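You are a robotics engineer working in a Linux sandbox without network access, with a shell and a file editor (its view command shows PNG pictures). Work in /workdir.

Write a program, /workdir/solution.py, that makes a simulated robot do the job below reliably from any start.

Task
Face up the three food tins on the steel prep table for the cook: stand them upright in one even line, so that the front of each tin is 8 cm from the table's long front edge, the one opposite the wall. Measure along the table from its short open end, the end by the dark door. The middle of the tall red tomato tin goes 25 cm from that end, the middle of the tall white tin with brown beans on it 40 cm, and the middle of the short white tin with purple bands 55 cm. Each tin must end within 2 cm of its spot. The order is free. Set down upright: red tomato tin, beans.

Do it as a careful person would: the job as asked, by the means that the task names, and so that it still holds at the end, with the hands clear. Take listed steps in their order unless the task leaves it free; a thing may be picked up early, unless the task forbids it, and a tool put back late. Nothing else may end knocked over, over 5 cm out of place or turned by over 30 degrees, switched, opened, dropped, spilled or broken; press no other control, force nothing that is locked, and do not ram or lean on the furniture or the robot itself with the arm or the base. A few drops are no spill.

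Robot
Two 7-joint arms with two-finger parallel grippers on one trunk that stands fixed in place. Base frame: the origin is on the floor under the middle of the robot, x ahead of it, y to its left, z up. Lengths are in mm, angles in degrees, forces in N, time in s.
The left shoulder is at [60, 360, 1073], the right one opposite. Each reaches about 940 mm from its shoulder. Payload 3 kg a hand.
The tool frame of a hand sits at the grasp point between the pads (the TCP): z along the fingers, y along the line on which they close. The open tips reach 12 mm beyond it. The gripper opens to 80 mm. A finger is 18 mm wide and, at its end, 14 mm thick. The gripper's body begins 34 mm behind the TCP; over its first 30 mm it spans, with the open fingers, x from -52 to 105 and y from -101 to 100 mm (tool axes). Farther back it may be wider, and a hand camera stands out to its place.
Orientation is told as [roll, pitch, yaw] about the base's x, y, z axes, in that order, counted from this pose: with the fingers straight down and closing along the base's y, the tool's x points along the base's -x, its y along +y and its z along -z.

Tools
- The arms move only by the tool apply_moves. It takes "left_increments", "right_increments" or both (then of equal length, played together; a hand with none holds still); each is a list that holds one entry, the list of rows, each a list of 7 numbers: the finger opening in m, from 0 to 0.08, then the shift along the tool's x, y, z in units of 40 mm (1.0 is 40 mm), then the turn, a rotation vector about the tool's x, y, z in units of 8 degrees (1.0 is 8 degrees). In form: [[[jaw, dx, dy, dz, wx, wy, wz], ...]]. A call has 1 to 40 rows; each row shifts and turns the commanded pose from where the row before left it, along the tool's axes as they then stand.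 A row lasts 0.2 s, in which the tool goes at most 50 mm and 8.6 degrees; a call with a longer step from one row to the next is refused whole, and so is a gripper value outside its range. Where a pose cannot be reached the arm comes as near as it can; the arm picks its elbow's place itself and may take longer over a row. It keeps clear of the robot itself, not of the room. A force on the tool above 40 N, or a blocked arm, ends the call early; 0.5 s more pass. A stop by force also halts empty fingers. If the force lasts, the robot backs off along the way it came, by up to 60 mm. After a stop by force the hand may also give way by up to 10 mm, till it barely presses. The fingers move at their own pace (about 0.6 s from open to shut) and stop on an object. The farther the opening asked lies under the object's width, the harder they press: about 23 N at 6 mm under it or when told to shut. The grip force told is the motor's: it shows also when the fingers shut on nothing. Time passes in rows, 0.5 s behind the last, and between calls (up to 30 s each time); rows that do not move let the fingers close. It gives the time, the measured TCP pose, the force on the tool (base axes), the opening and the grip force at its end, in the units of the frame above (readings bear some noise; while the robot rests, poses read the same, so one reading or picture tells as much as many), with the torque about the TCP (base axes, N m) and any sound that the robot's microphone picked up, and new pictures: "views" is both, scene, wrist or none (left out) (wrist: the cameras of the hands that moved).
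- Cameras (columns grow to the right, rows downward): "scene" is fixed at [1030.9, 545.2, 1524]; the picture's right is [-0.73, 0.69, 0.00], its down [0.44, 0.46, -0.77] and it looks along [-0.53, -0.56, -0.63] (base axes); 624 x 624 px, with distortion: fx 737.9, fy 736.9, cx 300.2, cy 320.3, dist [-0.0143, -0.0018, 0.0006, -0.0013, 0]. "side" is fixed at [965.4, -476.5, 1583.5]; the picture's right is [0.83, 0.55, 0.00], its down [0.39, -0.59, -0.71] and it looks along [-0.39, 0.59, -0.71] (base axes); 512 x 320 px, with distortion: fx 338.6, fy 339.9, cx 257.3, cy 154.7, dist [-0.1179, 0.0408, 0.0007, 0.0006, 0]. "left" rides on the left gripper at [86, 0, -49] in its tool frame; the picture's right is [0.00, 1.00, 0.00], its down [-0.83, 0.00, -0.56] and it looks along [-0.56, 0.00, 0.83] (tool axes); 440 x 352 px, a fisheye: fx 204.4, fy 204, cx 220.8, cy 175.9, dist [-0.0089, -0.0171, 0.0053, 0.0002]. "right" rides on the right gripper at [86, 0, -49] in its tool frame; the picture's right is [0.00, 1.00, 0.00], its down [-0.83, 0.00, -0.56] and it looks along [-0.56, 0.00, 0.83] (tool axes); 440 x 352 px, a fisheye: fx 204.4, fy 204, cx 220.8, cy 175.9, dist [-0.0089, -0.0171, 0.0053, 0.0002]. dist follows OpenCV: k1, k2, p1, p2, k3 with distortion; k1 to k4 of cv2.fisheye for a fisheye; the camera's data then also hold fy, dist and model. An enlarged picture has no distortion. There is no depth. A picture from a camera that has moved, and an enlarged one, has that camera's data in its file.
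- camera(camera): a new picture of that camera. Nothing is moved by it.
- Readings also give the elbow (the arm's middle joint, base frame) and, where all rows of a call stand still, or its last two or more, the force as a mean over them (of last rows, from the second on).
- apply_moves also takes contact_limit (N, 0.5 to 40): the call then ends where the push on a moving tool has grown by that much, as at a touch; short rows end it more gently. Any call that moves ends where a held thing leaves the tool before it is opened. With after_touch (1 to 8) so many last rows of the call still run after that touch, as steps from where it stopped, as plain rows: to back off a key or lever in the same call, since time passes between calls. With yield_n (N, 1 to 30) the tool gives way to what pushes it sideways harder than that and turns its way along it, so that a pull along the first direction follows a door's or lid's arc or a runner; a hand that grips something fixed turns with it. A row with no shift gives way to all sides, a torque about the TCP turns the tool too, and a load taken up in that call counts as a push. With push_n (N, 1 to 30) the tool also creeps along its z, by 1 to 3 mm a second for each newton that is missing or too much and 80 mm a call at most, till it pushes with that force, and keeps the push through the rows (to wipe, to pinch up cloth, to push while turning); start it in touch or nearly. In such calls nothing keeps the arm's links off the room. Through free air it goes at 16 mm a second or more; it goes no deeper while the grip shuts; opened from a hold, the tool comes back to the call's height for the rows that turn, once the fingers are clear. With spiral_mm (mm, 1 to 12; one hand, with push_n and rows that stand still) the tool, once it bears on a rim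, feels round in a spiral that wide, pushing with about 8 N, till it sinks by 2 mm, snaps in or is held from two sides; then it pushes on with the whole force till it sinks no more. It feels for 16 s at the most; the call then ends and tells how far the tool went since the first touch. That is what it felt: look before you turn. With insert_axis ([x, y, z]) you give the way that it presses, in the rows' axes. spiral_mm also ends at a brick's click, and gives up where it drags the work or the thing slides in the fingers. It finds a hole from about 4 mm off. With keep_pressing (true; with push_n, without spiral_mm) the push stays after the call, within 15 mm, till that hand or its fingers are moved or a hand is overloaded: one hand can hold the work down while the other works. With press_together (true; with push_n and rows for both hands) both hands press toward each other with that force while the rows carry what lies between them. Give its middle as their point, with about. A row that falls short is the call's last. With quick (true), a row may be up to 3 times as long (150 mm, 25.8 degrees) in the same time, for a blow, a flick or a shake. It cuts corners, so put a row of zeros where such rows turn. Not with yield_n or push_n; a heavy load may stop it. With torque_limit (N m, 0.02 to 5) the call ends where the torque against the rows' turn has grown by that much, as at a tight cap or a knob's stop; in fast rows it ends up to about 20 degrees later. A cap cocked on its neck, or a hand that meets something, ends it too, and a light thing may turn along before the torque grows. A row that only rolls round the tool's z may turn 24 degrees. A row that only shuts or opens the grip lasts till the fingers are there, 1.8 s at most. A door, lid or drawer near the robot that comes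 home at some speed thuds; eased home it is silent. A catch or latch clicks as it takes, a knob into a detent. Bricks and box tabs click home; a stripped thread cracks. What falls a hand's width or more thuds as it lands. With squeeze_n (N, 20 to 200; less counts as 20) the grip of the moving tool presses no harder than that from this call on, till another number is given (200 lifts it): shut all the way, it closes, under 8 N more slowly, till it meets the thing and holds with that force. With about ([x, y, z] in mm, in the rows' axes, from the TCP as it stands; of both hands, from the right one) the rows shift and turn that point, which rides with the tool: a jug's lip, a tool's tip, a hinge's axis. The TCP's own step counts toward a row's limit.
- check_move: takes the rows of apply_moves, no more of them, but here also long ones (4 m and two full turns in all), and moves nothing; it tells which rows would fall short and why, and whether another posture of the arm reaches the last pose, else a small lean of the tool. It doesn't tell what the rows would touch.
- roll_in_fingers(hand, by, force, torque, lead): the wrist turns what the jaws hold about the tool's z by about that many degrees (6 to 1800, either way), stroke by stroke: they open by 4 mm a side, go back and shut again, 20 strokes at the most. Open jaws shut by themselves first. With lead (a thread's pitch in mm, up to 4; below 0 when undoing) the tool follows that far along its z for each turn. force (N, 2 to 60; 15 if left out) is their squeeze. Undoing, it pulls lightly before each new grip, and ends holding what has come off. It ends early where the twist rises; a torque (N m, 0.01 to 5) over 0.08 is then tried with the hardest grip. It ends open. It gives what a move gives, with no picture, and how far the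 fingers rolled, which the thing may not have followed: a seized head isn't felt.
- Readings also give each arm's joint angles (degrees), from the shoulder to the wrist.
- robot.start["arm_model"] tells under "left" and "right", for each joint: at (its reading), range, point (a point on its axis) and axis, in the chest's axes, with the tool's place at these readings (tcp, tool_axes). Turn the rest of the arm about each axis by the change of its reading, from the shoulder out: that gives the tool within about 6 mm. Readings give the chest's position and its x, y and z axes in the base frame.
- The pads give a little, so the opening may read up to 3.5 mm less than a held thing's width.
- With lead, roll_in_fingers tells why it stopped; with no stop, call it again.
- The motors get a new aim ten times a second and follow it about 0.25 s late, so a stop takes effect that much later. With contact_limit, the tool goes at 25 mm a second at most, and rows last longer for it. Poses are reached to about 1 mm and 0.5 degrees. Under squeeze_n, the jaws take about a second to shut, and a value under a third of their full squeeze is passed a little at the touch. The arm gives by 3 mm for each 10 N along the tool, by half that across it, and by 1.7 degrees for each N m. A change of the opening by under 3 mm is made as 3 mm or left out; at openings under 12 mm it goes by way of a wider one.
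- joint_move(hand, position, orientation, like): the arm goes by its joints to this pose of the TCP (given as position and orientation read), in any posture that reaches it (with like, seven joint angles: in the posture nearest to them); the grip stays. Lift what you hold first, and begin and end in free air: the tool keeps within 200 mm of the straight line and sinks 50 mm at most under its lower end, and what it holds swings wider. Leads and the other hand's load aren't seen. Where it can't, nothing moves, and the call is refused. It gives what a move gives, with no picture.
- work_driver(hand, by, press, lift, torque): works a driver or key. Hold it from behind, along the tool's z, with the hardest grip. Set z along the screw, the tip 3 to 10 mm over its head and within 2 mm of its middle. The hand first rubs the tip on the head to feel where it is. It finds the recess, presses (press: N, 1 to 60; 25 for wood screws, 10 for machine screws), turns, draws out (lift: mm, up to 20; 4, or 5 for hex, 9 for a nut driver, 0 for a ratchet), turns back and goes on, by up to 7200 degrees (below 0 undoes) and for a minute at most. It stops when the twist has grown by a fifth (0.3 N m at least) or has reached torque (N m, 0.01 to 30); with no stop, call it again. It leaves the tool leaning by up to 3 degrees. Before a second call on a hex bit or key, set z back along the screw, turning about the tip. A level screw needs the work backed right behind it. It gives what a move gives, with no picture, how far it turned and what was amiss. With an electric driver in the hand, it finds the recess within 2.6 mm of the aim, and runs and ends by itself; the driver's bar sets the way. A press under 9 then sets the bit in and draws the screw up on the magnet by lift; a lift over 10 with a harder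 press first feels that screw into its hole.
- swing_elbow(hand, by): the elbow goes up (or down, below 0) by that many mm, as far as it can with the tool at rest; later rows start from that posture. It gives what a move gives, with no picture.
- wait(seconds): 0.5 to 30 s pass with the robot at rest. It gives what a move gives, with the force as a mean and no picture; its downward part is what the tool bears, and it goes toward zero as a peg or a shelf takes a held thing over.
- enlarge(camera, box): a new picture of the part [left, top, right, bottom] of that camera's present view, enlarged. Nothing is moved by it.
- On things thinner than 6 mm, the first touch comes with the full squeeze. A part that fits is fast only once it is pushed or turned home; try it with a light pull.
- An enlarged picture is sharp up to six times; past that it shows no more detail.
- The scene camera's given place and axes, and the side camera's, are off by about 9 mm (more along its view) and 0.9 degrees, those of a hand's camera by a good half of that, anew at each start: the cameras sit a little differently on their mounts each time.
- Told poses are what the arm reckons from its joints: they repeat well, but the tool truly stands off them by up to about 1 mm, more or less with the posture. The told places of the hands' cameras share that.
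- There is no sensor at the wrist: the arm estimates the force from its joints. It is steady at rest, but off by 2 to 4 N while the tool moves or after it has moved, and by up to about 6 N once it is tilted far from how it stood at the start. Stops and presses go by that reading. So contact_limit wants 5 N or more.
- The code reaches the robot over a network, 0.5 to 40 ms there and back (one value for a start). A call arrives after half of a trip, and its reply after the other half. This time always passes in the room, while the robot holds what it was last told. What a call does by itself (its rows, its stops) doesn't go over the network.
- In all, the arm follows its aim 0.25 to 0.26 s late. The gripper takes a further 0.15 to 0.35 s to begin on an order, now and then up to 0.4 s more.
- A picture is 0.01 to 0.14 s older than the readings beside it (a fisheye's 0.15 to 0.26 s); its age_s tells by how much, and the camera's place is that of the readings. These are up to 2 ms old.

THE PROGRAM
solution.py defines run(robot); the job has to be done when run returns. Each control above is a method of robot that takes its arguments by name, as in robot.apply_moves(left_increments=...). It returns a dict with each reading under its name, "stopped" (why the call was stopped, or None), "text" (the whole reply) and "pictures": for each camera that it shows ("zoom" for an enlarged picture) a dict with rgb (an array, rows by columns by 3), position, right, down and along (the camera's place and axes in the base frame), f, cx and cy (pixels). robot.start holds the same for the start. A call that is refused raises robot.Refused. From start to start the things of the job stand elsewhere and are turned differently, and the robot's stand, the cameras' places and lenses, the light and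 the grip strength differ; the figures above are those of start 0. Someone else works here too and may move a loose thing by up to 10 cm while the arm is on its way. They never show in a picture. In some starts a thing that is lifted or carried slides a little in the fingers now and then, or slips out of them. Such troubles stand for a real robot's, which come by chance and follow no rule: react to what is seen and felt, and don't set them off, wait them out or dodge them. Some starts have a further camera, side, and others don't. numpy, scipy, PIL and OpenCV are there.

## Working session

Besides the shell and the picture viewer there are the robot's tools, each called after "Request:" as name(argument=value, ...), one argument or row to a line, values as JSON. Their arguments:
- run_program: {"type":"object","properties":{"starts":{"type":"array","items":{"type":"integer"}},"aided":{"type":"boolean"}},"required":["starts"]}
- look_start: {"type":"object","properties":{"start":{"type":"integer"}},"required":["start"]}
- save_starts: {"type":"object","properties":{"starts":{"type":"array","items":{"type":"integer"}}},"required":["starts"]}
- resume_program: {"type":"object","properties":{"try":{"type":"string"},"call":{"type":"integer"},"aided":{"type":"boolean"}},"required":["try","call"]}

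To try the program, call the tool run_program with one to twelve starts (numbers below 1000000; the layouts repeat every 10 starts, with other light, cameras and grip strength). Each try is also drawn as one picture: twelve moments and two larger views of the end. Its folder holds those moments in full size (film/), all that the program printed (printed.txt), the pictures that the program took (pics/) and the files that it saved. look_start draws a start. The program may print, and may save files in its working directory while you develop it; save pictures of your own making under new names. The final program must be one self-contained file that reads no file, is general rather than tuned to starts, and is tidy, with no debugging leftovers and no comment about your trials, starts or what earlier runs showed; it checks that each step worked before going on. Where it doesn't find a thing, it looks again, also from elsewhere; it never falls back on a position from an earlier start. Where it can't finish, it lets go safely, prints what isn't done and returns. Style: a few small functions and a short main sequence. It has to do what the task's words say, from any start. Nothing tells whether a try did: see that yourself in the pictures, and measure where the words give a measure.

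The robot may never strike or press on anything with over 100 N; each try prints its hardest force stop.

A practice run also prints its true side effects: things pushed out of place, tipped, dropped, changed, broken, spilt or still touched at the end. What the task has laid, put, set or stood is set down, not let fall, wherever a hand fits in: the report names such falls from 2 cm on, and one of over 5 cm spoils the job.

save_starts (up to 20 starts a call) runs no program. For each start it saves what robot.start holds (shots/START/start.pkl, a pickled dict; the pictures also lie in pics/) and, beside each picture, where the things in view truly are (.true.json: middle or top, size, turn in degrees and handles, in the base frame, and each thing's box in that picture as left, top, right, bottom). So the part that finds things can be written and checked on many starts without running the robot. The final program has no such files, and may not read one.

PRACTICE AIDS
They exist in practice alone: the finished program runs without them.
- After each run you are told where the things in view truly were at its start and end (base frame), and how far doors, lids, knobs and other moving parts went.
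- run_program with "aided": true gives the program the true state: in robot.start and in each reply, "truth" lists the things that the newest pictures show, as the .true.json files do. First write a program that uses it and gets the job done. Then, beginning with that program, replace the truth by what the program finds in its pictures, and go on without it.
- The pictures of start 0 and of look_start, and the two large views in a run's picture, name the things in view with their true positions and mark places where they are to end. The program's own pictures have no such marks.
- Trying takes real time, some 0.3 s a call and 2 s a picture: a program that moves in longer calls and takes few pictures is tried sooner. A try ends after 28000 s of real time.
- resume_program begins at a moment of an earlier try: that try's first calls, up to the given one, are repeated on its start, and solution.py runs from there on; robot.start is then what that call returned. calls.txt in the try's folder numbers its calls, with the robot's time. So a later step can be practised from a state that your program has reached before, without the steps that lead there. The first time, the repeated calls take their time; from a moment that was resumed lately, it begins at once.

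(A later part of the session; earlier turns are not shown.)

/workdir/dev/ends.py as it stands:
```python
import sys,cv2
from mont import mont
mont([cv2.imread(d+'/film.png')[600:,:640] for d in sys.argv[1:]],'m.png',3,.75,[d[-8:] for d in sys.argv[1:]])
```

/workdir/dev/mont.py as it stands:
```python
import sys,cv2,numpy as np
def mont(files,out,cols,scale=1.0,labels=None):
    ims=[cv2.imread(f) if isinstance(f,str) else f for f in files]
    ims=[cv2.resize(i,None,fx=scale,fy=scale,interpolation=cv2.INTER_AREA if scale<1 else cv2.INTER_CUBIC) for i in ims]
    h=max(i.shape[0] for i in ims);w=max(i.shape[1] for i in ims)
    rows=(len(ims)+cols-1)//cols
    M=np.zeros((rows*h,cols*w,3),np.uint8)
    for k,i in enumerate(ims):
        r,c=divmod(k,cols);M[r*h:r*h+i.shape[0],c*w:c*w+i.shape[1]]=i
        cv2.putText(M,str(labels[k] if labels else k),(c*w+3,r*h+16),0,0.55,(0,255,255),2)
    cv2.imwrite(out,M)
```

```bash
cd /workdir/dev && cmp /workdir/solution.py /workdir/dev/core.py && echo same; cat meas.py; python meas.py <<EOF
5210 705 -300 -90 697 309 698 159 692 10
7331 923 -279 -45 486 146 592 38 692 -72
18442 852 -279 -45 415 143 521 39 623 -74
29553 817 -314 -45 376 108 484 0 584 -109
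40664 923 -279 -45 485 146 592 39 695 -71
51775 655 -350 -90 649 258 653 116 639 -41
62886 405 -750 -90 397 -142 398 -293 394 -441
73997 887 -315 -45 448 111 553 4 654 -105
85108 887 -315 -45 449 111 556 -1 658 -105
96219 852 -279 -45 414 146 523 40 625 -71
107320 705 -300 -90 699 309 699 157 694 9
218435 655 -350 -90 645 260 645 109 634 -47
EOF
python ends.py ../runs/012_*; ls ../runs | tail -25
```

```text
same
import sys,numpy as np
for line in sys.stdin:
    s,fx,fy,a,*p=map(float,line.split());a=np.radians(a);u=np.array([np.cos(a),np.sin(a)]);v=np.array([-u[1],u[0]]);C=np.array([fx,fy])-860*u-125*v
    print(int(s),[round(float(np.linalg.norm(np.array(p[2*i:2*i+2])-C-U*u-V*v)),1) for i,(U,V) in enumerate(((250,117),(400,117),(550,111)))])
5210 [1.0, 1.4, 1.0]
7331 [0.7, 2.6, 3.0]
18442 [3.7, 1.6, 4.3]
29553 [5.4, 6.0, 5.8]
40664 [1.2, 1.6, 1.7]
51775 [2.8, 8.5, 2.2]
62886 [2.0, 3.2, 3.2]
73997 [2.0, 3.1, 4.0]
85108 [1.1, 5.6, 0.7]
96219 [1.2, 2.0, 2.5]
107320 [2.2, 3.6, 3.2]
218435 [2.0, 2.2, 9.9]
010_start21
010_start22
010_start25
011_start100
011_start101
011_start102
011_start103
011_start104
011_start105
011_start106
011_start107
011_start108
011_start109
012_start107320
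012_start18442
012_start218435
012_start29553
012_start40664
012_start51775
012_start5210
012_start62886
012_start7331
012_start73997
012_start85108
012_start96219
```

```bash
cat /workdir/solution.py
```

```text
"""Line up three food tins along the front edge of the steel prep table.

The hand cameras find the table's corner, the tins and the things around them. Each tin is
taken from above, carried low over the table and set down by touch. Lengths are in mm and
angles in degrees.
"""
from collections import namedtuple
from contextlib import suppress
from itertools import product

import cv2
import numpy as np
from scipy import ndimage
from scipy.spatial.transform import Rotation

# along: the spot's distance from the open end; bands: heights of the label's coloured parts
Tin = namedtuple('Tin', 'name radius height along bands colour')
TINS = (Tin('tomato tin', 37, 108, 250, ((4, 84),), (152, 36, 31)),
        Tin('bean tin', 37, 108, 400, ((4, 13), (95.5, 103.5)), (63, 39, 26)),
        Tin('short tin', 31, 62, 550, ((5, 10), (53.5, 57.5)), (64, 37, 80)))
FRONT_GAP = 80
GOOD_ENOUGH = 10
ATTEMPTS = 24
SURE_FROM_AFAR, SURE_CLOSE_UP = 0.44, 0.72  # least scores of a find

TABLE_Z, TRAVEL_Z, PARK_Z = 860, 1080, 1250
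SURVEY_HEIGHT, CLUTTER_HEIGHT, HOVER, LIFT = 270, 100, 35, 25
EDGE_INSET = 3.5  # the steel's colour ends this far inside the top's edges
OPEN, SHUT = 0.08, 0.0
CELL = 4
CELLS = np.ogrid[0:1200:CELL, 0:440:CELL]
SPREAD = np.linspace(-1, 1, 12)

# In the tool frame: the camera's drawn place and its axes (right, down, along), the outline
# of one open finger pad as that camera sees it, and points on the fingers and the body.
MOUNT = np.array([86., 0, -49])
CAMERA_AXES = np.array([[0, 1, 0], [-0.827, 0, -0.562], [-0.562, 0, 0.827]]).T
PAD = np.array([[9.7, -47.2, 7.9], [6.7, -38.4, 9.9], [4.9, -37.7, 7.4], [2.9, -35.8, 5.5],
                [-0.3, -35.8, 0.1], [-0.7, -37.0, -1.7], [-2.3, -36.7, -4.1],
                [-4.3, -37.3, -8.0], [-2.0, -43.7, -9.3], [4.8, -50.3, -3.1]])
HAND_POINTS = np.array(
    [(x, s * y, z) for x in (-10, 10) for s in (-1, 1) for y, z in ((54, 12), (62, -5), (80, -20))]
    + [(x, y, -34) for x in np.linspace(-52, 105, 6) for y in np.linspace(-101, 101, 7)])


class Trouble(Exception):
    """A step did not work out."""


def norm(x):
    return np.linalg.norm(x, axis=-1)


def square(reach, step, dimensions=2):
    """A regular grid of offsets about the origin."""
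    line = np.arange(-reach, reach + step / 2, step)
    return np.stack(np.meshgrid(*[line] * dimensions, indexing='ij'), -1).reshape(-1, dimensions)


def facing(yaw, tilt=0):
    """Tool axes with the fingers down, turned to yaw and leaning outward by tilt."""
    angles = np.stack(np.broadcast_arrays(yaw, 180 - tilt), -1)
    return Rotation.from_euler('ZY', angles, degrees=True).as_matrix()


# ---------------------------------------------------------------- pictures

def to_pixels(picture, rays):
    """Pixels of rays given in the fisheye's own axes."""
    side = np.hypot(rays[..., 0], rays[..., 1]) + 1e-9
    angle = np.arctan2(side, rays[..., 2])
    scale = angle * np.polyval([*picture['dist'][::-1], 1], angle * angle) / side
    return np.stack([picture['cx'] + picture['f'] * scale * rays[..., 0],
                     picture['cy'] + picture['fy'] * scale * rays[..., 1]], -1)


def sample(image, pixels):
    """The image's values at any array of pixels."""
    flat = pixels.reshape(-1, 2).astype(np.float32)
    block = np.resize(flat, (len(flat) // 1024 + 1, 1024, 2))
    values = cv2.remap(image, block, None, cv2.INTER_LINEAR, borderMode=cv2.BORDER_REPLICATE)
    channels = image.shape[2:]
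    return values.reshape(-1, *channels)[:len(flat)].reshape(pixels.shape[:-1] + channels)


def find_mount(pictures):
    """The camera's true place on the hand, from where it sees the dark open finger pads."""
    greys = [cv2.GaussianBlur(p['rgb'].mean(2, dtype=np.float32), (0, 0), 0.8) for p in pictures]
    image = np.log(np.max(greys, 0) + 20)
    sides = np.roll(PAD, -1, 0) - PAD
    outward = np.cross(sides, CAMERA_AXES[:, 2])
    outward *= 0.6 / norm(outward)[:, None]
    outline = np.array([[PAD + t * sides + s * outward for t in (0.2, 0.5, 0.8)] for s in (1, -1)])
    outline = np.concatenate([outline, outline * [1, -1, 1]], 1).reshape(2, 1, -1, 3)
    mount = MOUNT
    for offsets in (square(12, 1, 3) * [1, 1, 1.5], square(2, 0.5, 3), square(0.6, 0.15, 3)):
        tried = mount + offsets @ CAMERA_AXES.T
        outer, inner = sample(image, to_pixels(pictures[0], (outline - tried[:, None]) @ CAMERA_AXES))
        mount = tried[np.tanh(2 * (outer - inner)).mean(1).argmax()]
    return mount


class View:
    """One picture of a hand's camera: its colours, its edges and where it was taken."""

    def __init__(self, hand, picture):
        self.hand, self.picture = hand, picture
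        self.position, self.axes = hand.position, hand.axes
        self.colours = np.log(picture['rgb'].astype(np.float32) + 12)
        smooth = cv2.GaussianBlur(self.colours, (0, 0), 0.7)
        dy, dx = np.gradient(smooth, axis=(0, 1))
        tensor = np.stack([dx * dx - dy * dy, 2 * dx * dy, dx * dx + dy * dy], -1).mean(2)
        tensor = cv2.GaussianBlur(tensor, (0, 0), 1.0)
        self.edges = tensor / (tensor[..., 2:] + 0.02 ** 2)

    @property
    def eye(self):
        return self.position + self.axes @ self.hand.mount

    def project(self, points):
        """Pixels of points, and whether each is in the picture and not behind the hand."""
        rays = (points - self.eye) @ self.axes
        pixels = to_pixels(self.picture, rays @ CAMERA_AXES)
        share = self.hand.mount[0] / np.maximum(-rays[..., 0], 1e-6)
        y, z = (self.hand.mount[i] + share * rays[..., i] for i in (1, 2))
        hidden = (share < 1) & ((z < -20) | (z < 17) & (abs(abs(y) - 69) < 36))
        height, width = self.colours.shape[:2]
        off = pixels - (width / 2, height / 2)
        return pixels, ~hidden & (norm(off) < width / 2 - 5) & (abs(off[..., 1]) < height / 2 - 3)

    def follows(self, curves):
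        """How well the picture's edges run along each group of curves, 1 at best."""
        pixels, seen = self.project(curves)
        dx, dy = np.moveaxis(np.gradient(pixels, axis=-2), -1, 0)
        edges = sample(self.edges, pixels)
        match = (dy * dy - dx * dx) * edges[..., 0] - 2 * dx * dy * edges[..., 1]
        return (seen * match / (dx * dx + dy * dy + 1e-9)).mean((-2, -1))


# ---------------------------------------------------------------- the table

class Table(namedtuple('Table', 'corner yaw')):
    """The table top: u runs from the open end, v (at yaw) from the front edge inward."""

    @property
    def axes(self):
        sin, cos = np.sin(np.radians(self.yaw)), np.cos(np.radians(self.yaw))
        return np.array([[sin, -cos, 0], [cos, sin, 0], [0, 0, 1]])

    def point(self, u, v, height=0):
        return self.corner + np.stack(np.broadcast_arrays(u, v, height), -1) @ self.axes

    def local(self, points):
        return (points - self.corner) @ self.axes.T

    def spot(self, tin):
        return self.point(tin.along, FRONT_GAP + tin.radius)


def fit_corner(views, guess, us, vs):
    """The best corner at the guess's yaw: grey steel inside both edges, browner floor outside."""
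    points = guess.point(us[:, None], vs)
    steps, weights = np.zeros((2, len(us), len(vs))), 1e-9
    for view in views:
        pixels, seen = view.project(points)
        steel = sample(view.colours, pixels) @ [-1, 0, 2]
        weight = ndimage.minimum_filter(seen, 5) / (norm(points - view.eye) / 300) ** 4
        steps += weight * np.tanh([ndimage.gaussian_filter(steel, (1.3, 2), (1, 0)) / 0.06,
                                   ndimage.gaussian_filter(steel, (2, 1.3), (0, 1)) / 0.06])
        weights = weights + weight
    long, short = (int(length / (us[1] - us[0])) for length in (600, 280))
    end = ndimage.uniform_filter1d(steps[0] / weights, short, 1, mode='constant', origin=-(short // 2))
    front = ndimage.uniform_filter1d(steps[1] / weights, long, 0, mode='constant', origin=-(long // 2))
    i, j = np.unravel_index((front + end).argmax(), front.shape)
    return (front[i, j] + end[i, j]) / 2, Table(points[i, j], guess.yaw)


def fit_table(views, guess, turns, us, vs):
    """The table that fits the views best, or None if its edges don't show clearly."""
    fits = [fit_corner(views, Table(guess.corner, guess.yaw + turn), us, vs) for turn in turns]
    score, table = max(fits, key=lambda fit: fit[0])
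    return table if score > 0.65 else None


def locate_table(hands):
    """Look down from high up, from further places if need be, for the table's corner."""
    views, grid = [], np.arange(-700, 700, 8.)
    for x, y in ((520, 250), (380, 300), (620, 400)):
        for hand in hands:
            hand.travel(np.array([x, hand.side * y, PARK_Z]), facing(0, -15))
            views.append(hand.look())
        table = fit_table(views, Table(np.array([550, 100, TABLE_Z]), 0), range(-70, 71, 2), grid, grid)
        if table:
            return table
    raise Trouble('the table was not found')


def refine_table(views, rough):
    """Fit the table closely to the views that were taken from over it."""
    above = [view for view in views if rough.local(view.eye)[1] > 0]
    table = above and fit_table(above, rough, np.arange(-4, 4.1, 0.25),
                                np.arange(-70, 670, 2.), np.arange(-70, 350, 2.))
    if not table:
        raise Trouble("the table's edges did not show clearly")
    return Table(table.point(-EDGE_INSET, -EDGE_INSET), table.yaw)


def map_clutter(views, table):
    """The cells of the table top that no view shows as part of the plain, open steel."""
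    points, bare = table.point(*CELLS), False
    for view in views:
        pixels, seen = view.project(points)
        busy = sample(ndimage.maximum_filter(view.edges[..., 2], 5), pixels)
        parts, _ = ndimage.label(seen & (busy < 0.25 + np.percentile(busy[seen], 25)))
        front_sizes = np.bincount(parts[:, :100 // CELL].ravel(), minlength=2)
        bare = bare | (parts == 1 + front_sizes[1:].argmax())
    bare[:3] = bare[:, :3] = True
    return ~ndimage.binary_dilation(bare, iterations=2)


# ---------------------------------------------------------------- the tins

def on_tin(view, bases, radius, angle, height):
    """Points of upright cylinders on the bases, with the angle counted from the camera's side."""
    x, y, _ = (view.eye - bases).T
    angle = angle + np.arctan2(y, x)[:, None, None]
    offsets = np.broadcast_arrays(radius * np.cos(angle), radius * np.sin(angle), height)
    return bases[:, None, None] + np.stack(offsets, -1)


def side_angle(view, tin, bases):
    """Half the angle of the tin's side that the camera sees."""
    distance = norm((view.eye - bases)[:, :2])
    return np.arccos(tin.radius / np.maximum(distance, tin.radius))[:, None, None]


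def sight(view, tin, bases):
    """How much a view counts for a tin at each base: the nearer, the more."""
    lids = bases + [0, 0, tin.height]
    seen = view.project(lids)[1] & (norm((lids - view.eye)[..., :2]) < 330)
    return seen / (norm(lids - view.eye) / 300) ** 2


def outline_match(view, tin, bases):
    """How well the rim, the lid's rings, the label's bands and the two flanks show."""
    halves = 1.44 * SPREAD + [[0], [np.pi]]
    side, label = side_angle(view, tin, bases), tin.radius - 0.7
    rings = tin.radius * np.array([[0.55], [0.55], [0.77], [0.77]])
    parts = ((tin.radius, halves, tin.height),
             (rings, np.tile(halves, (2, 1)), tin.height - 2),
             (label, 0.85 * side * SPREAD, np.reshape(tin.bands, (-1, 1))),
             (label, side * [[-1], [1]], tin.height * (0.5 + 0.4 * SPREAD)))
    return np.mean([view.follows(on_tin(view, bases, *part)) for part in parts], 0)


def shape_match(views, tin, bases):
    """The outline's match at each base, pooled over the views."""
    total, weights = np.zeros(bases.shape[:-1]), 0.5
    for view in views:
        weight = sight(view, tin, bases)
        if weight.any():
            total[weight > 0] += weight[weight > 0] * outline_match(view, tin, bases[weight > 0])
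        weights = weights + weight
    return total / weights


def unwrap(view, tin, bases):
    """The colours on the near side of a tin at each base, in rows 2 mm apart."""
    angles = 0.75 * side_angle(view, tin, bases) * SPREAD
    points = on_tin(view, bases, tin.radius - 0.7, angles, np.arange(2., tin.height + 1, 2)[:, None])
    return sample(view.colours, view.project(points)[0])


def label_match(views, tin, base):
    """How much of the tin's own colour its bands show against the rest of the label."""
    heights = np.arange(2., tin.height + 1, 2)
    banded = np.any([(heights > low - 5) & (heights < high + 5) for low, high in tin.bands], 0)
    hue = np.log(np.add(tin.colour, 12))
    hue -= hue.mean()
    total, weights = 0, 1e-3
    for view in views:
        tint = unwrap(view, tin, base[None])[0].mean(1) @ hue / (hue @ hue)
        out = view.eye - base
        slant = np.arctan2(norm(out[:2]) - tin.radius, out[2] - tin.height)
        weight = sight(view, tin, base) * np.clip(slant, 0, 1) ** 2
        total += weight * 2 * (tint[banded] - np.median(tint[~banded])).sum() / np.diff(tin.bands).sum()
        weights += weight
    return total / weights


def find_tin(views, tin, grid, least, allowed=True):
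    """The base of the tin, searched for on a grid of places, or None if nothing fits well enough."""
    scores = allowed * shape_match(views, tin, grid)
    peaks = np.where(scores == ndimage.maximum_filter(scores, 9), scores, 0)
    found = None
    for base in grid.reshape(-1, 3)[np.argsort(-peaks, None)[:6]]:
        for step in (1.2, 0.3):
            tried = base + square(3 * step, step) @ np.eye(2, 3)
            shapes = shape_match(views, tin, tried)
            base = tried[shapes.argmax()]
        shape, label = shapes.max(), label_match(views, tin, base)
        score = shape + min(label, shape, 0.3)
        if label > 0.03 and score > least:
            found, least = base, score
    return found


def slid_by(before, now, tin, hold):
    """How far the held tin has sunk in the fingers from one view to another."""
    drops = np.arange(0., LIFT + 5)
    first = unwrap(before, tin, (before.position - hold)[None])
    later = unwrap(now, tin, now.position - hold - drops[:, None] * [0, 0, 1])
    first, later = (ndimage.gaussian_filter1d(label, 1, 1, order=1) for label in (first, later))
    return drops[abs(later - first).mean((1, 2, 3)).argmin()]


class Scene:
    """What is known of the table and of the things on it."""

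    def __init__(self, hands):
        self.hands, self.places, self.surveys = hands, {}, 0
        self.table, self.clutter = None, True

    def view_from(self, position, yaw):
        hand = min(self.hands, key=lambda hand: norm(position - hand.shoulder))
        out = position - hand.shoulder
        hand.travel(hand.shoulder + out * min(1, 690 / norm(out)), facing(yaw, -10))
        return hand.look()

    def survey(self):
        """Look along the table from a zigzag of places, which differs from one time to the next."""
        count, self.surveys, self.places = self.surveys, self.surveys + 1, {}
        for hand in self.hands:
            hand.park()
        table, steps = self.table or locate_table(self.hands), np.arange(7)
        stops = table.point(60 + 50 * (count % 3) + 150 * steps, 110 + 100 * ((steps + count) % 2))
        views = [self.view_from(stop + [0, 0, SURVEY_HEIGHT], table.yaw) for stop in stops]
        self.table = self.table or refine_table(views, table)
        self.read(views)

    def read(self, views):
        """Find the tins and the clutter. What a tin hides is taken to be as it was last seen."""
        clutter = map_clutter(views, self.table)
        for tin in TINS:
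            room = ~np.any([self.footprint(other, tin.radius - 8) for other in self.places], 0)
            place = find_tin(views, tin, self.table.point(*CELLS), SURE_FROM_AFAR, room)
            if place is not None:
                self.places[tin] = place
                clutter &= ~self.footprint(tin, 12) & (self.clutter | ~self.footprint(tin, tin.height))
        self.clutter = ndimage.binary_opening(clutter, iterations=2)

    def footprint(self, tin, margin=0):
        return norm(self.table.point(*CELLS) - self.places[tin]) < tin.radius + margin

    def misplaced(self):
        return [tin for tin in TINS if tin not in self.places
                or norm(self.places[tin] - self.table.spot(tin)) > GOOD_ENOUGH]

    def has_room(self, tin, place):
        """Whether the tin can stand at a place without touching anything else."""
        others = [self.footprint(other) for other in self.places if other is not tin]
        under = norm(self.table.point(*CELLS) - place) < tin.radius + 10
        return not (under & np.any([self.clutter, *others], 0)).any()

    def clearance(self, but):
        """A function that gives the distance from points to all things but one tin.

        Clutter close to that tin is mostly the patch that it hides, where only low things fit.
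        """
        close = self.footprint(but, 0.8 * but.height)
        heights = self.clutter * np.where(close, but.height / 2, CLUTTER_HEIGHT)
        for tin in set(self.places) - {but}:
            heights = np.maximum(heights, tin.height * self.footprint(tin))
        room = ndimage.distance_transform_edt(heights[..., None] < np.arange(0, 160, CELL), CELL)

        def distance(points):
            cells = np.moveaxis(self.table.local(points) / CELL, -1, 0)
            return ndimage.map_coordinates(room, cells, order=1, mode='nearest')
        return distance


# ---------------------------------------------------------------- the arms

class Hand:
    """One arm with its gripper and its camera."""

    def __init__(self, robot, name, side):
        self.robot, self.name, self.side = robot, name, side
        self.shoulder = np.array([60, 360 * side, 1073])
        self.home = np.array([300, 480 * side, PARK_Z])
        self.jaw, self.other = OPEN, None
        self.mount, self.pictures = MOUNT, [robot.start['pictures'][name]]
        self.posture = list(robot.start[name + '_joint angles'])
        self.read(robot.start)

    def read(self, reply):
        turn = Rotation.from_euler('xyz', reply[self.name + '_orientation'], degrees=True)
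        self.axes = turn.as_matrix() @ facing(0)
        self.position = np.array(reply[self.name + '_position'])
        self.opening = reply[self.name + '_opening']

    def step(self, position, axes=None, speed=200, **options):
        """Go in a straight line; return why the robot stopped early, if it did."""
        shift = position - self.position
        turn = Rotation.from_matrix(self.axes.T @ (self.axes if axes is None else axes)).as_rotvec()
        count = int(min(40, max(norm(shift) / (0.2 * speed), np.degrees(norm(turn)) / 8) + 1))
        rows = []
        for i in range(count):
            now = self.axes @ Rotation.from_rotvec(turn * i / count).as_matrix()
            rows.append([self.jaw, *(shift @ now / count / 40).tolist(),
                         *(np.degrees(turn) / count / 8).tolist()])
        reply = self.robot.apply_moves(**{self.name + '_increments': [rows]}, **options)
        self.read(reply)
        return reply['stopped']

    def move(self, position, axes=None, slack=8, **options):
        """Go in a straight line and make sure of getting there."""
        stopped = self.step(position, axes, **options)
        if stopped or norm(position - self.position) > slack:
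            raise Trouble(stopped or f'the {self.name} hand fell short')

    def rise(self):
        if self.position[2] < TRAVEL_Z - 20:
            self.move(np.array([*self.position[:2], TRAVEL_Z]), slack=20, speed=125)

    def park(self):
        """Go out of the way, and there undo what the elbow has wandered."""
        if norm(self.position - self.home) > 20:
            self.rise()
            self.move(self.home, facing(0), slack=150)
            self.read(self.robot.joint_move(hand=self.name, position=self.home.tolist(),
                                            orientation=[0, 0, 0], like=self.posture))

    def travel(self, position, axes):
        """Go over the things on the table, with the other hand out of the way."""
        self.other.park()
        self.rise()
        self.move(position, axes)

    def grip(self, jaw):
        self.jaw = jaw
        self.step(self.position)

    def look(self):
        self.read(self.robot.wait(seconds=0.5))
        picture = self.robot.camera(camera=self.name)['pictures'][self.name]
        if self.jaw == OPEN and self.opening > 79:
            self.pictures.append(picture)
            self.mount = find_mount(self.pictures)
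        return View(self, picture)

    def strain(self, positions, axes):
        """A cost for poses that stretch the arm, infinite where it is too short."""
        fingers = axes[..., 2]
        flange = positions - 207 * fingers - self.shoulder
        along = (flange * fingers).sum(-1)
        across = np.sqrt(norm(flange) ** 2 - along ** 2)
        wrist = np.hypot(along, across - 88)
        return np.where(wrist < 714, np.maximum(wrist - 695, 0), np.inf)

    def heading(self, place):
        return np.degrees(np.arctan2(*(place - self.shoulder)[1::-1]))


# ---------------------------------------------------------------- planning

# hold: from the tin's base up to the grasp point; route: the poses of that base on the way
Grasp = namedtuple('Grasp', 'cost hand tilt hold first_yaw last_yaw')
Move = namedtuple('Move', 'cost tin grasp route')
TOO_TIGHT = 300  # a move that costs this much runs into something


def cheapest(options):
    return min(options, key=lambda option: option[0])


def crowding(distances):
    """A cost that grows as the nearest thing comes closer than 25 mm."""
    squeeze = np.maximum(25 - distances, 0) ** 2 / 10
    return squeeze.max(-1) + squeeze.mean(-1)


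def pose_cost(hand, positions, axes, distance):
    points = positions[..., None, :] + HAND_POINTS @ np.swapaxes(axes, -1, -2)
    return hand.strain(positions, axes) + crowding(distance(points))


def plan_grasp(hands, tin, start, goal, distance):
    """The hand, its lean, and its turns at the start and at the goal that leave the most room."""
    grasps, turns = [], np.arange(-90, 91, 7.5)
    for hand, tilt in product(hands, range(0, 41, 5)):
        lean = np.radians(tilt)
        hold = np.array([0, 0, tin.height + 3 - (30 - tin.radius * np.sin(lean)) / np.cos(lean)])
        cost, yaws = 0.7 * tilt, []
        for place in (start, goal):
            axes = facing(hand.heading(place) + turns, tilt)
            costs = pose_cost(hand, place + hold, axes, distance) + 0.05 * abs(turns)
            costs += hand.strain(np.array([*place[:2], TRAVEL_Z]), axes)
            cost += costs.min() + norm(place - hand.shoulder) / 100
            yaws.append(hand.heading(place) + turns[costs.argmin()])
        grasps.append(Grasp(cost, hand, tilt, hold, *yaws))
    return cheapest(grasps)


def poses_along(corners, grasp, spacing):
    """Poses of the lifted tin's base along straight legs, with the hand turning evenly."""
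    legs = [np.linspace(a, b, int(norm(b - a) / spacing) + 2)[1:]
            for a, b in zip(corners, corners[1:]) if norm(b - a) > 1]
    bases = np.concatenate([corners[:1], *legs])
    gone = np.cumsum(norm(np.diff(bases, axis=0)))
    yaws = np.interp(gone, [0, gone[-1]], [grasp.first_yaw, grasp.last_yaw])
    return bases[1:] + [0, 0, LIFT], facing(yaws, grasp.tilt), gone[-1]


def plan_route(table, tin, grasp, start, goal, distance):
    """The cost and the poses of the best way: straight, or over a lane along the table."""
    first, last = table.local(start)[0], table.local(goal)[0]
    around = tin.radius * facing(np.arange(0, 360, 15))[:, :, 0]
    ways, routes = [(0, [start, goal])], []
    for lane, a, b in product(range(55, 260, 10), (0, 0.2, 0.4), (0.6, 0.8, 1)):
        vias = table.point(first + np.array([a, b]) * (last - first), lane)
        ways.append((2 + max(0, 90 - lane) / 4, [start, *vias, goal]))
    for extra, corners in ways:
        bases, axes, length = poses_along(corners, grasp, 10)
        costs = pose_cost(grasp.hand, bases + grasp.hold, axes, distance)
        costs += 2 * crowding(distance(bases[:, None] + around))
        routes.append((extra + length * (1 + costs.mean()) / 20, corners))
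    cost, corners = cheapest(routes)
    return cost, list(zip(*poses_along(corners, grasp, 110)[:2]))


def plan_move(scene, tin, wait):
    """A move to the tin's spot, or to a halt where it waits or changes hands."""
    table, start, distance = scene.table, scene.places[tin], scene.clearance(but=tin)
    spots = np.array([table.spot(other) for other in TINS])
    goal = table.spot(tin)

    def grasp_for(here, there):
        return plan_grasp(scene.hands, tin, here, there, distance)

    if wait or np.isinf(grasp_for(start, goal).cost):
        halts = [table.point(u, v) for u in range(300, 900, 50) for v in (80, 130, 180)]
        halts = [halt for halt in halts if scene.has_room(tin, halt) and norm(halt - start) > 50
                 and not (wait and norm(spots - halt).min() < 100)]
        if not halts:
            return Move(np.inf, tin, None, None)
        goal = min(halts, key=lambda halt: grasp_for(start, halt).cost + grasp_for(halt, goal).cost)
    grasp = grasp_for(start, goal)
    cost, route = plan_route(table, tin, grasp, start, goal, distance)
    return Move(grasp.cost + cost, tin, grasp, route)


def choose_move(scene):
    """Fill the line from the open end if the way is clear; if no spot is free, clear one."""
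    tins = [tin for tin in scene.misplaced() if tin in scene.places]
    ready = [tin for tin in tins if scene.has_room(tin, scene.table.spot(tin))]
    blocking = [tin for tin in tins if any(norm(scene.places[tin] - scene.table.spot(other)) < 100
                                           for other in tins if other is not tin)]
    for tin in ready or blocking:
        move = plan_move(scene, tin, wait=not ready)
        if move.cost < TOO_TIGHT:
            return move
    raise Trouble('a tin is not found, out of reach or has no free way')


# ---------------------------------------------------------------- handling a tin

def line_up(table, tin, grasp, expected):
    """Hover over the tin until a fresh picture shows it centred between the fingers."""
    hand, aim, axes = grasp.hand, expected, facing(grasp.first_yaw, grasp.tilt)
    hover = tin.height + HOVER + max(0, 10 - (axes @ MOUNT)[2])  # the camera must see the lid
    hand.travel(np.array([*aim[:2], TRAVEL_Z]), axes)
    for _ in range(4):
        hand.move(aim + [0, 0, hover], axes, contact_limit=10)
        u, v, _ = table.local(aim)
        nearby = table.point(*np.ogrid[u - 18:u + 19:2, v - 18:v + 19:2])
        place = find_tin([hand.look()], tin, nearby, SURE_CLOSE_UP)
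        if place is None or norm(place - expected) > 18:
            break
        if norm(place - aim) < 2.5:
            return place
        aim = place
    raise Trouble(f'the {tin.name} is not where it was seen')


def check_grip(hand, tin):
    if abs(hand.opening - 2 * tin.radius) > 4:
        raise Trouble(f'the {tin.name} is not in the fingers')


def carry(tin, grasp, route):
    """Carry the tin low and in short legs, and see after each that it still sits firmly."""
    hand = grasp.hand
    gripped = hand.look()
    lifted = hand.position - grasp.hold + [0, 0, LIFT]
    for i, (base, axes) in enumerate([(lifted, hand.axes), *route]):
        hand.move(base + grasp.hold, axes, speed=100 if i else 50)
        check_grip(hand, tin)
        if slid_by(gripped, hand.look(), tin, grasp.hold) > LIFT / 3:
            raise Trouble(f'the {tin.name} slides in the fingers')


def let_go(grasp):
    """Lower whatever the hand holds till the table bears it, open, and rise clear of it."""
    hand = grasp.hand
    hand.grip(hand.jaw)  # fingers that have lost the tin may still be closing
    if hand.jaw == SHUT and hand.opening > 5:
        floor = np.array([*hand.position[:2], TABLE_Z + grasp.hold[2] - 8])
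        hand.step(floor, speed=15, contact_limit=6)
        hand.grip(OPEN)
    hand.rise()
    hand.grip(OPEN)


def move_tin(scene, move):
    tin, grasp, hand = move.tin, move.grasp, move.grasp.hand
    place = line_up(scene.table, tin, grasp, scene.places.pop(tin))
    try:
        hand.move(place + grasp.hold, contact_limit=8)
        hand.grip(SHUT)
        check_grip(hand, tin)
        carry(tin, grasp, move.route)
    finally:
        let_go(grasp)


def run(robot):
    left, right = hands = Hand(robot, 'left', 1), Hand(robot, 'right', -1)
    left.other, right.other = right, left
    scene = Scene(hands)
    for _ in range(ATTEMPTS):
        try:
            scene.survey()
            if not scene.misplaced():
                break
            move_tin(scene, choose_move(scene))
        except (Trouble, robot.Refused) as trouble:
            print('Looking again:', trouble)
    for hand in hands:
        with suppress(Trouble, robot.Refused):
            hand.park()
    undone = [tin.name for tin in scene.misplaced()]
    print('Not in place: ' + ', '.join(undone) if undone else 'All three tins stand in line.')
```

View /workdir/dev/m.png

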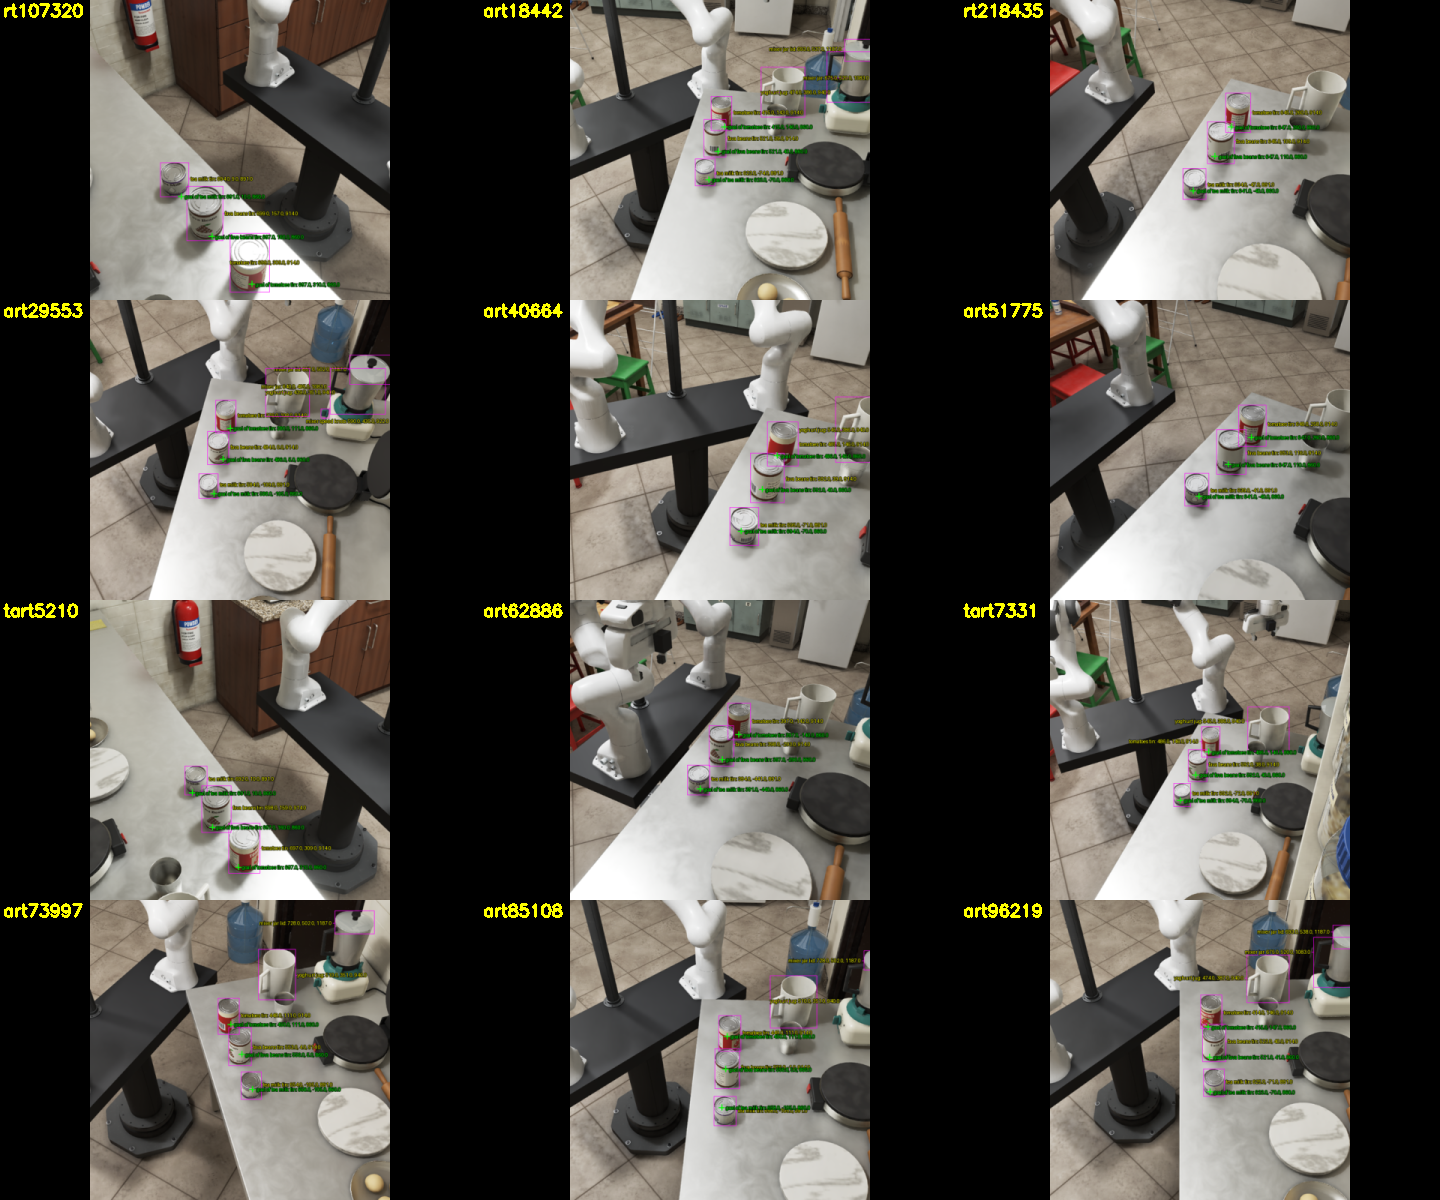

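```bash
cd /workdir/runs; for d in 011_* 012_*; do echo "== $d"; cat $d/printed.txt; done; ls 012_start29553 012_start29553/pics | head -80; cat 012_start29553/calls.txt | head -80
```

```text
== 011_start100
Looking again: the tomato tin is not where it was seen
All three tins stand in line.
== 011_start101
Looking again: the tomato tin slides in the fingers
Looking again: the bean tin slides in the fingers
All three tins stand in line.
== 011_start102
Looking again: the tomato tin is not where it was seen
All three tins stand in line.
== 011_start103
Looking again: the short tin slides in the fingers
Looking again: the short tin slides in the fingers
All three tins stand in line.
== 011_start104
All three tins stand in line.
== 011_start105
Looking again: the tomato tin is not where it was seen
All three tins stand in line.
== 011_start106
All three tins stand in line.
== 011_start107
Looking again: the tomato tin is not where it was seen
Looking again: the bean tin slides in the fingers
Looking again: the short tin slides in the fingers
Looking again: the short tin slides in the fingers
All three tins stand in line.
== 011_start108
Looking again: the short tin is not where it was seen
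Looking again: the short tin slides in the fingers
All three tins stand in line.
== 011_start109
Looking again: the bean tin slides in the fingers
Looking again: the short tin slides in the fingers
All three tins stand in line.
== 012_start107320
Looking again: the tomato tin is not where it was seen
All three tins stand in line.
== 012_start18442
All three tins stand in line.
== 012_start218435
Looking again: the tomato tin slides in the fingers
Looking again: the tomato tin is not where it was seen
Looking again: the short tin slides in the fingers
Looking again: the short tin slides in the fingers
All three tins stand in line.
== 012_start29553
Looking again: the tomato tin is not where it was seen
All three tins stand in line.
== 012_start40664
Looking again: the bean tin slides in the fingers
Looking again: the bean tin slides in the fingers
Looking again: the short tin slides in the fingers
All three tins stand in line.
== 012_start51775
Looking again: the bean tin slides in the fingers
Looking again: the bean tin slides in the fingers
All three tins stand in line.
== 012_start5210
Looking again: the tomato tin slides in the fingers
Looking again: the tomato tin slides in the fingers
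Looking again: the tomato tin slides in the fingers
All three tins stand in line.
== 012_start62886
All three tins stand in line.
== 012_start7331
All three tins stand in line.
== 012_start73997
All three tins stand in line.
== 012_start85108
Looking again: the bean tin slides in the fingers
Looking again: the short tin slides in the fingers
All three tins stand in line.
== 012_start96219
Looking again: the tomato tin is not where it was seen
All three tins stand in line.
012_start29553:
calls.txt
film
film.png
pics
printed.txt
solution.py

012_start29553/pics:
000_left.json
000_left.png
000_right.json
000_right.png
000_scene.json
000_scene.png
000_side.json
000_side.png
009_left.json
009_left.png
015_right.json
015_right.png
021_left.json
021_left.png
024_left.json
024_left.png
028_left.json
028_left.png
034_right.json
034_right.png
038_right.json
038_right.png
041_right.json
041_right.png
045_right.json
045_right.png
050_right.json
050_right.png
058_left.json
058_left.png
061_left.json
061_left.png
065_left.json
065_left.png
071_right.json
071_right.png
075_right.json
075_right.png
078_right.json
078_right.png
082_right.json
082_right.png
087_right.json
087_right.png
092_right.json
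092_right.png
095_right.json
095_right.png
099_right.json
099_right.png
102_right.json
102_right.png
105_right.json
105_right.png
109_right.json
109_right.png
112_right.json
112_right.png
124_left.json
124_left.png
127_left.json
127_left.png
133_right.json
133_right.png
137_right.json
137_right.png
140_right.json
140_right.png
143_right.json
143_right.png
147_right.json
1 3.0 s apply_moves
2 4.5 s joint_move
3 6.8 s apply_moves
4 8.1 s joint_move
5 11.0 s apply_moves
6 12.0 s wait
7 12.0 s camera
8 15.1 s apply_moves
9 15.9 s joint_move
10 18.0 s apply_moves
11 19.0 s wait
12 19.0 s camera
13 21.9 s apply_moves
14 22.7 s joint_move
15 25.4 s apply_moves
16 26.4 s wait
17 26.4 s camera
18 28.1 s apply_moves
19 29.1 s wait
20 29.1 s camera
21 30.8 s apply_moves
22 31.8 s wait
23 31.8 s camera
24 35.1 s apply_moves
25 36.1 s joint_move
26 39.6 s apply_moves
27 40.6 s wait
28 40.6 s camera
29 42.3 s apply_moves
30 43.3 s wait
31 43.3 s camera
32 44.6 s apply_moves
33 45.6 s wait
34 45.6 s camera
35 47.1 s apply_moves
36 48.1 s wait
37 48.2 s camera
38 58.5 s apply_moves
39 62.1 s apply_moves
40 63.1 s wait
41 63.1 s camera
42 64.6 s apply_moves
43 68.1 s apply_moves
44 68.9 s joint_move
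45 70.8 s apply_moves
46 71.8 s wait
47 71.8 s camera
48 73.5 s apply_moves
49 74.5 s wait
50 74.5 s camera
51 76.3 s apply_moves
52 77.3 s wait
53 77.3 s camera
54 80.7 s apply_moves
55 81.7 s joint_move
56 84.8 s apply_moves
57 85.8 s wait
58 85.8 s camera
59 87.3 s apply_moves
60 88.3 s wait
61 88.3 s camera
62 90.0 s apply_moves
63 91.0 s wait
64 91.0 s camera
65 91.9 s apply_moves
66 92.9 s wait
67 92.9 s camera
68 101.0 s apply_moves
69 104.5 s apply_moves
70 105.5 s wait
71 105.5 s camera
72 108.8 s apply_moves
73 110.4 s apply_moves
74 111.4 s wait
75 111.4 s camera
76 112.5 s apply_moves
77 113.5 s wait
78 113.5 s camera
79 114.9 s apply_moves
80 115.9 s wait
```

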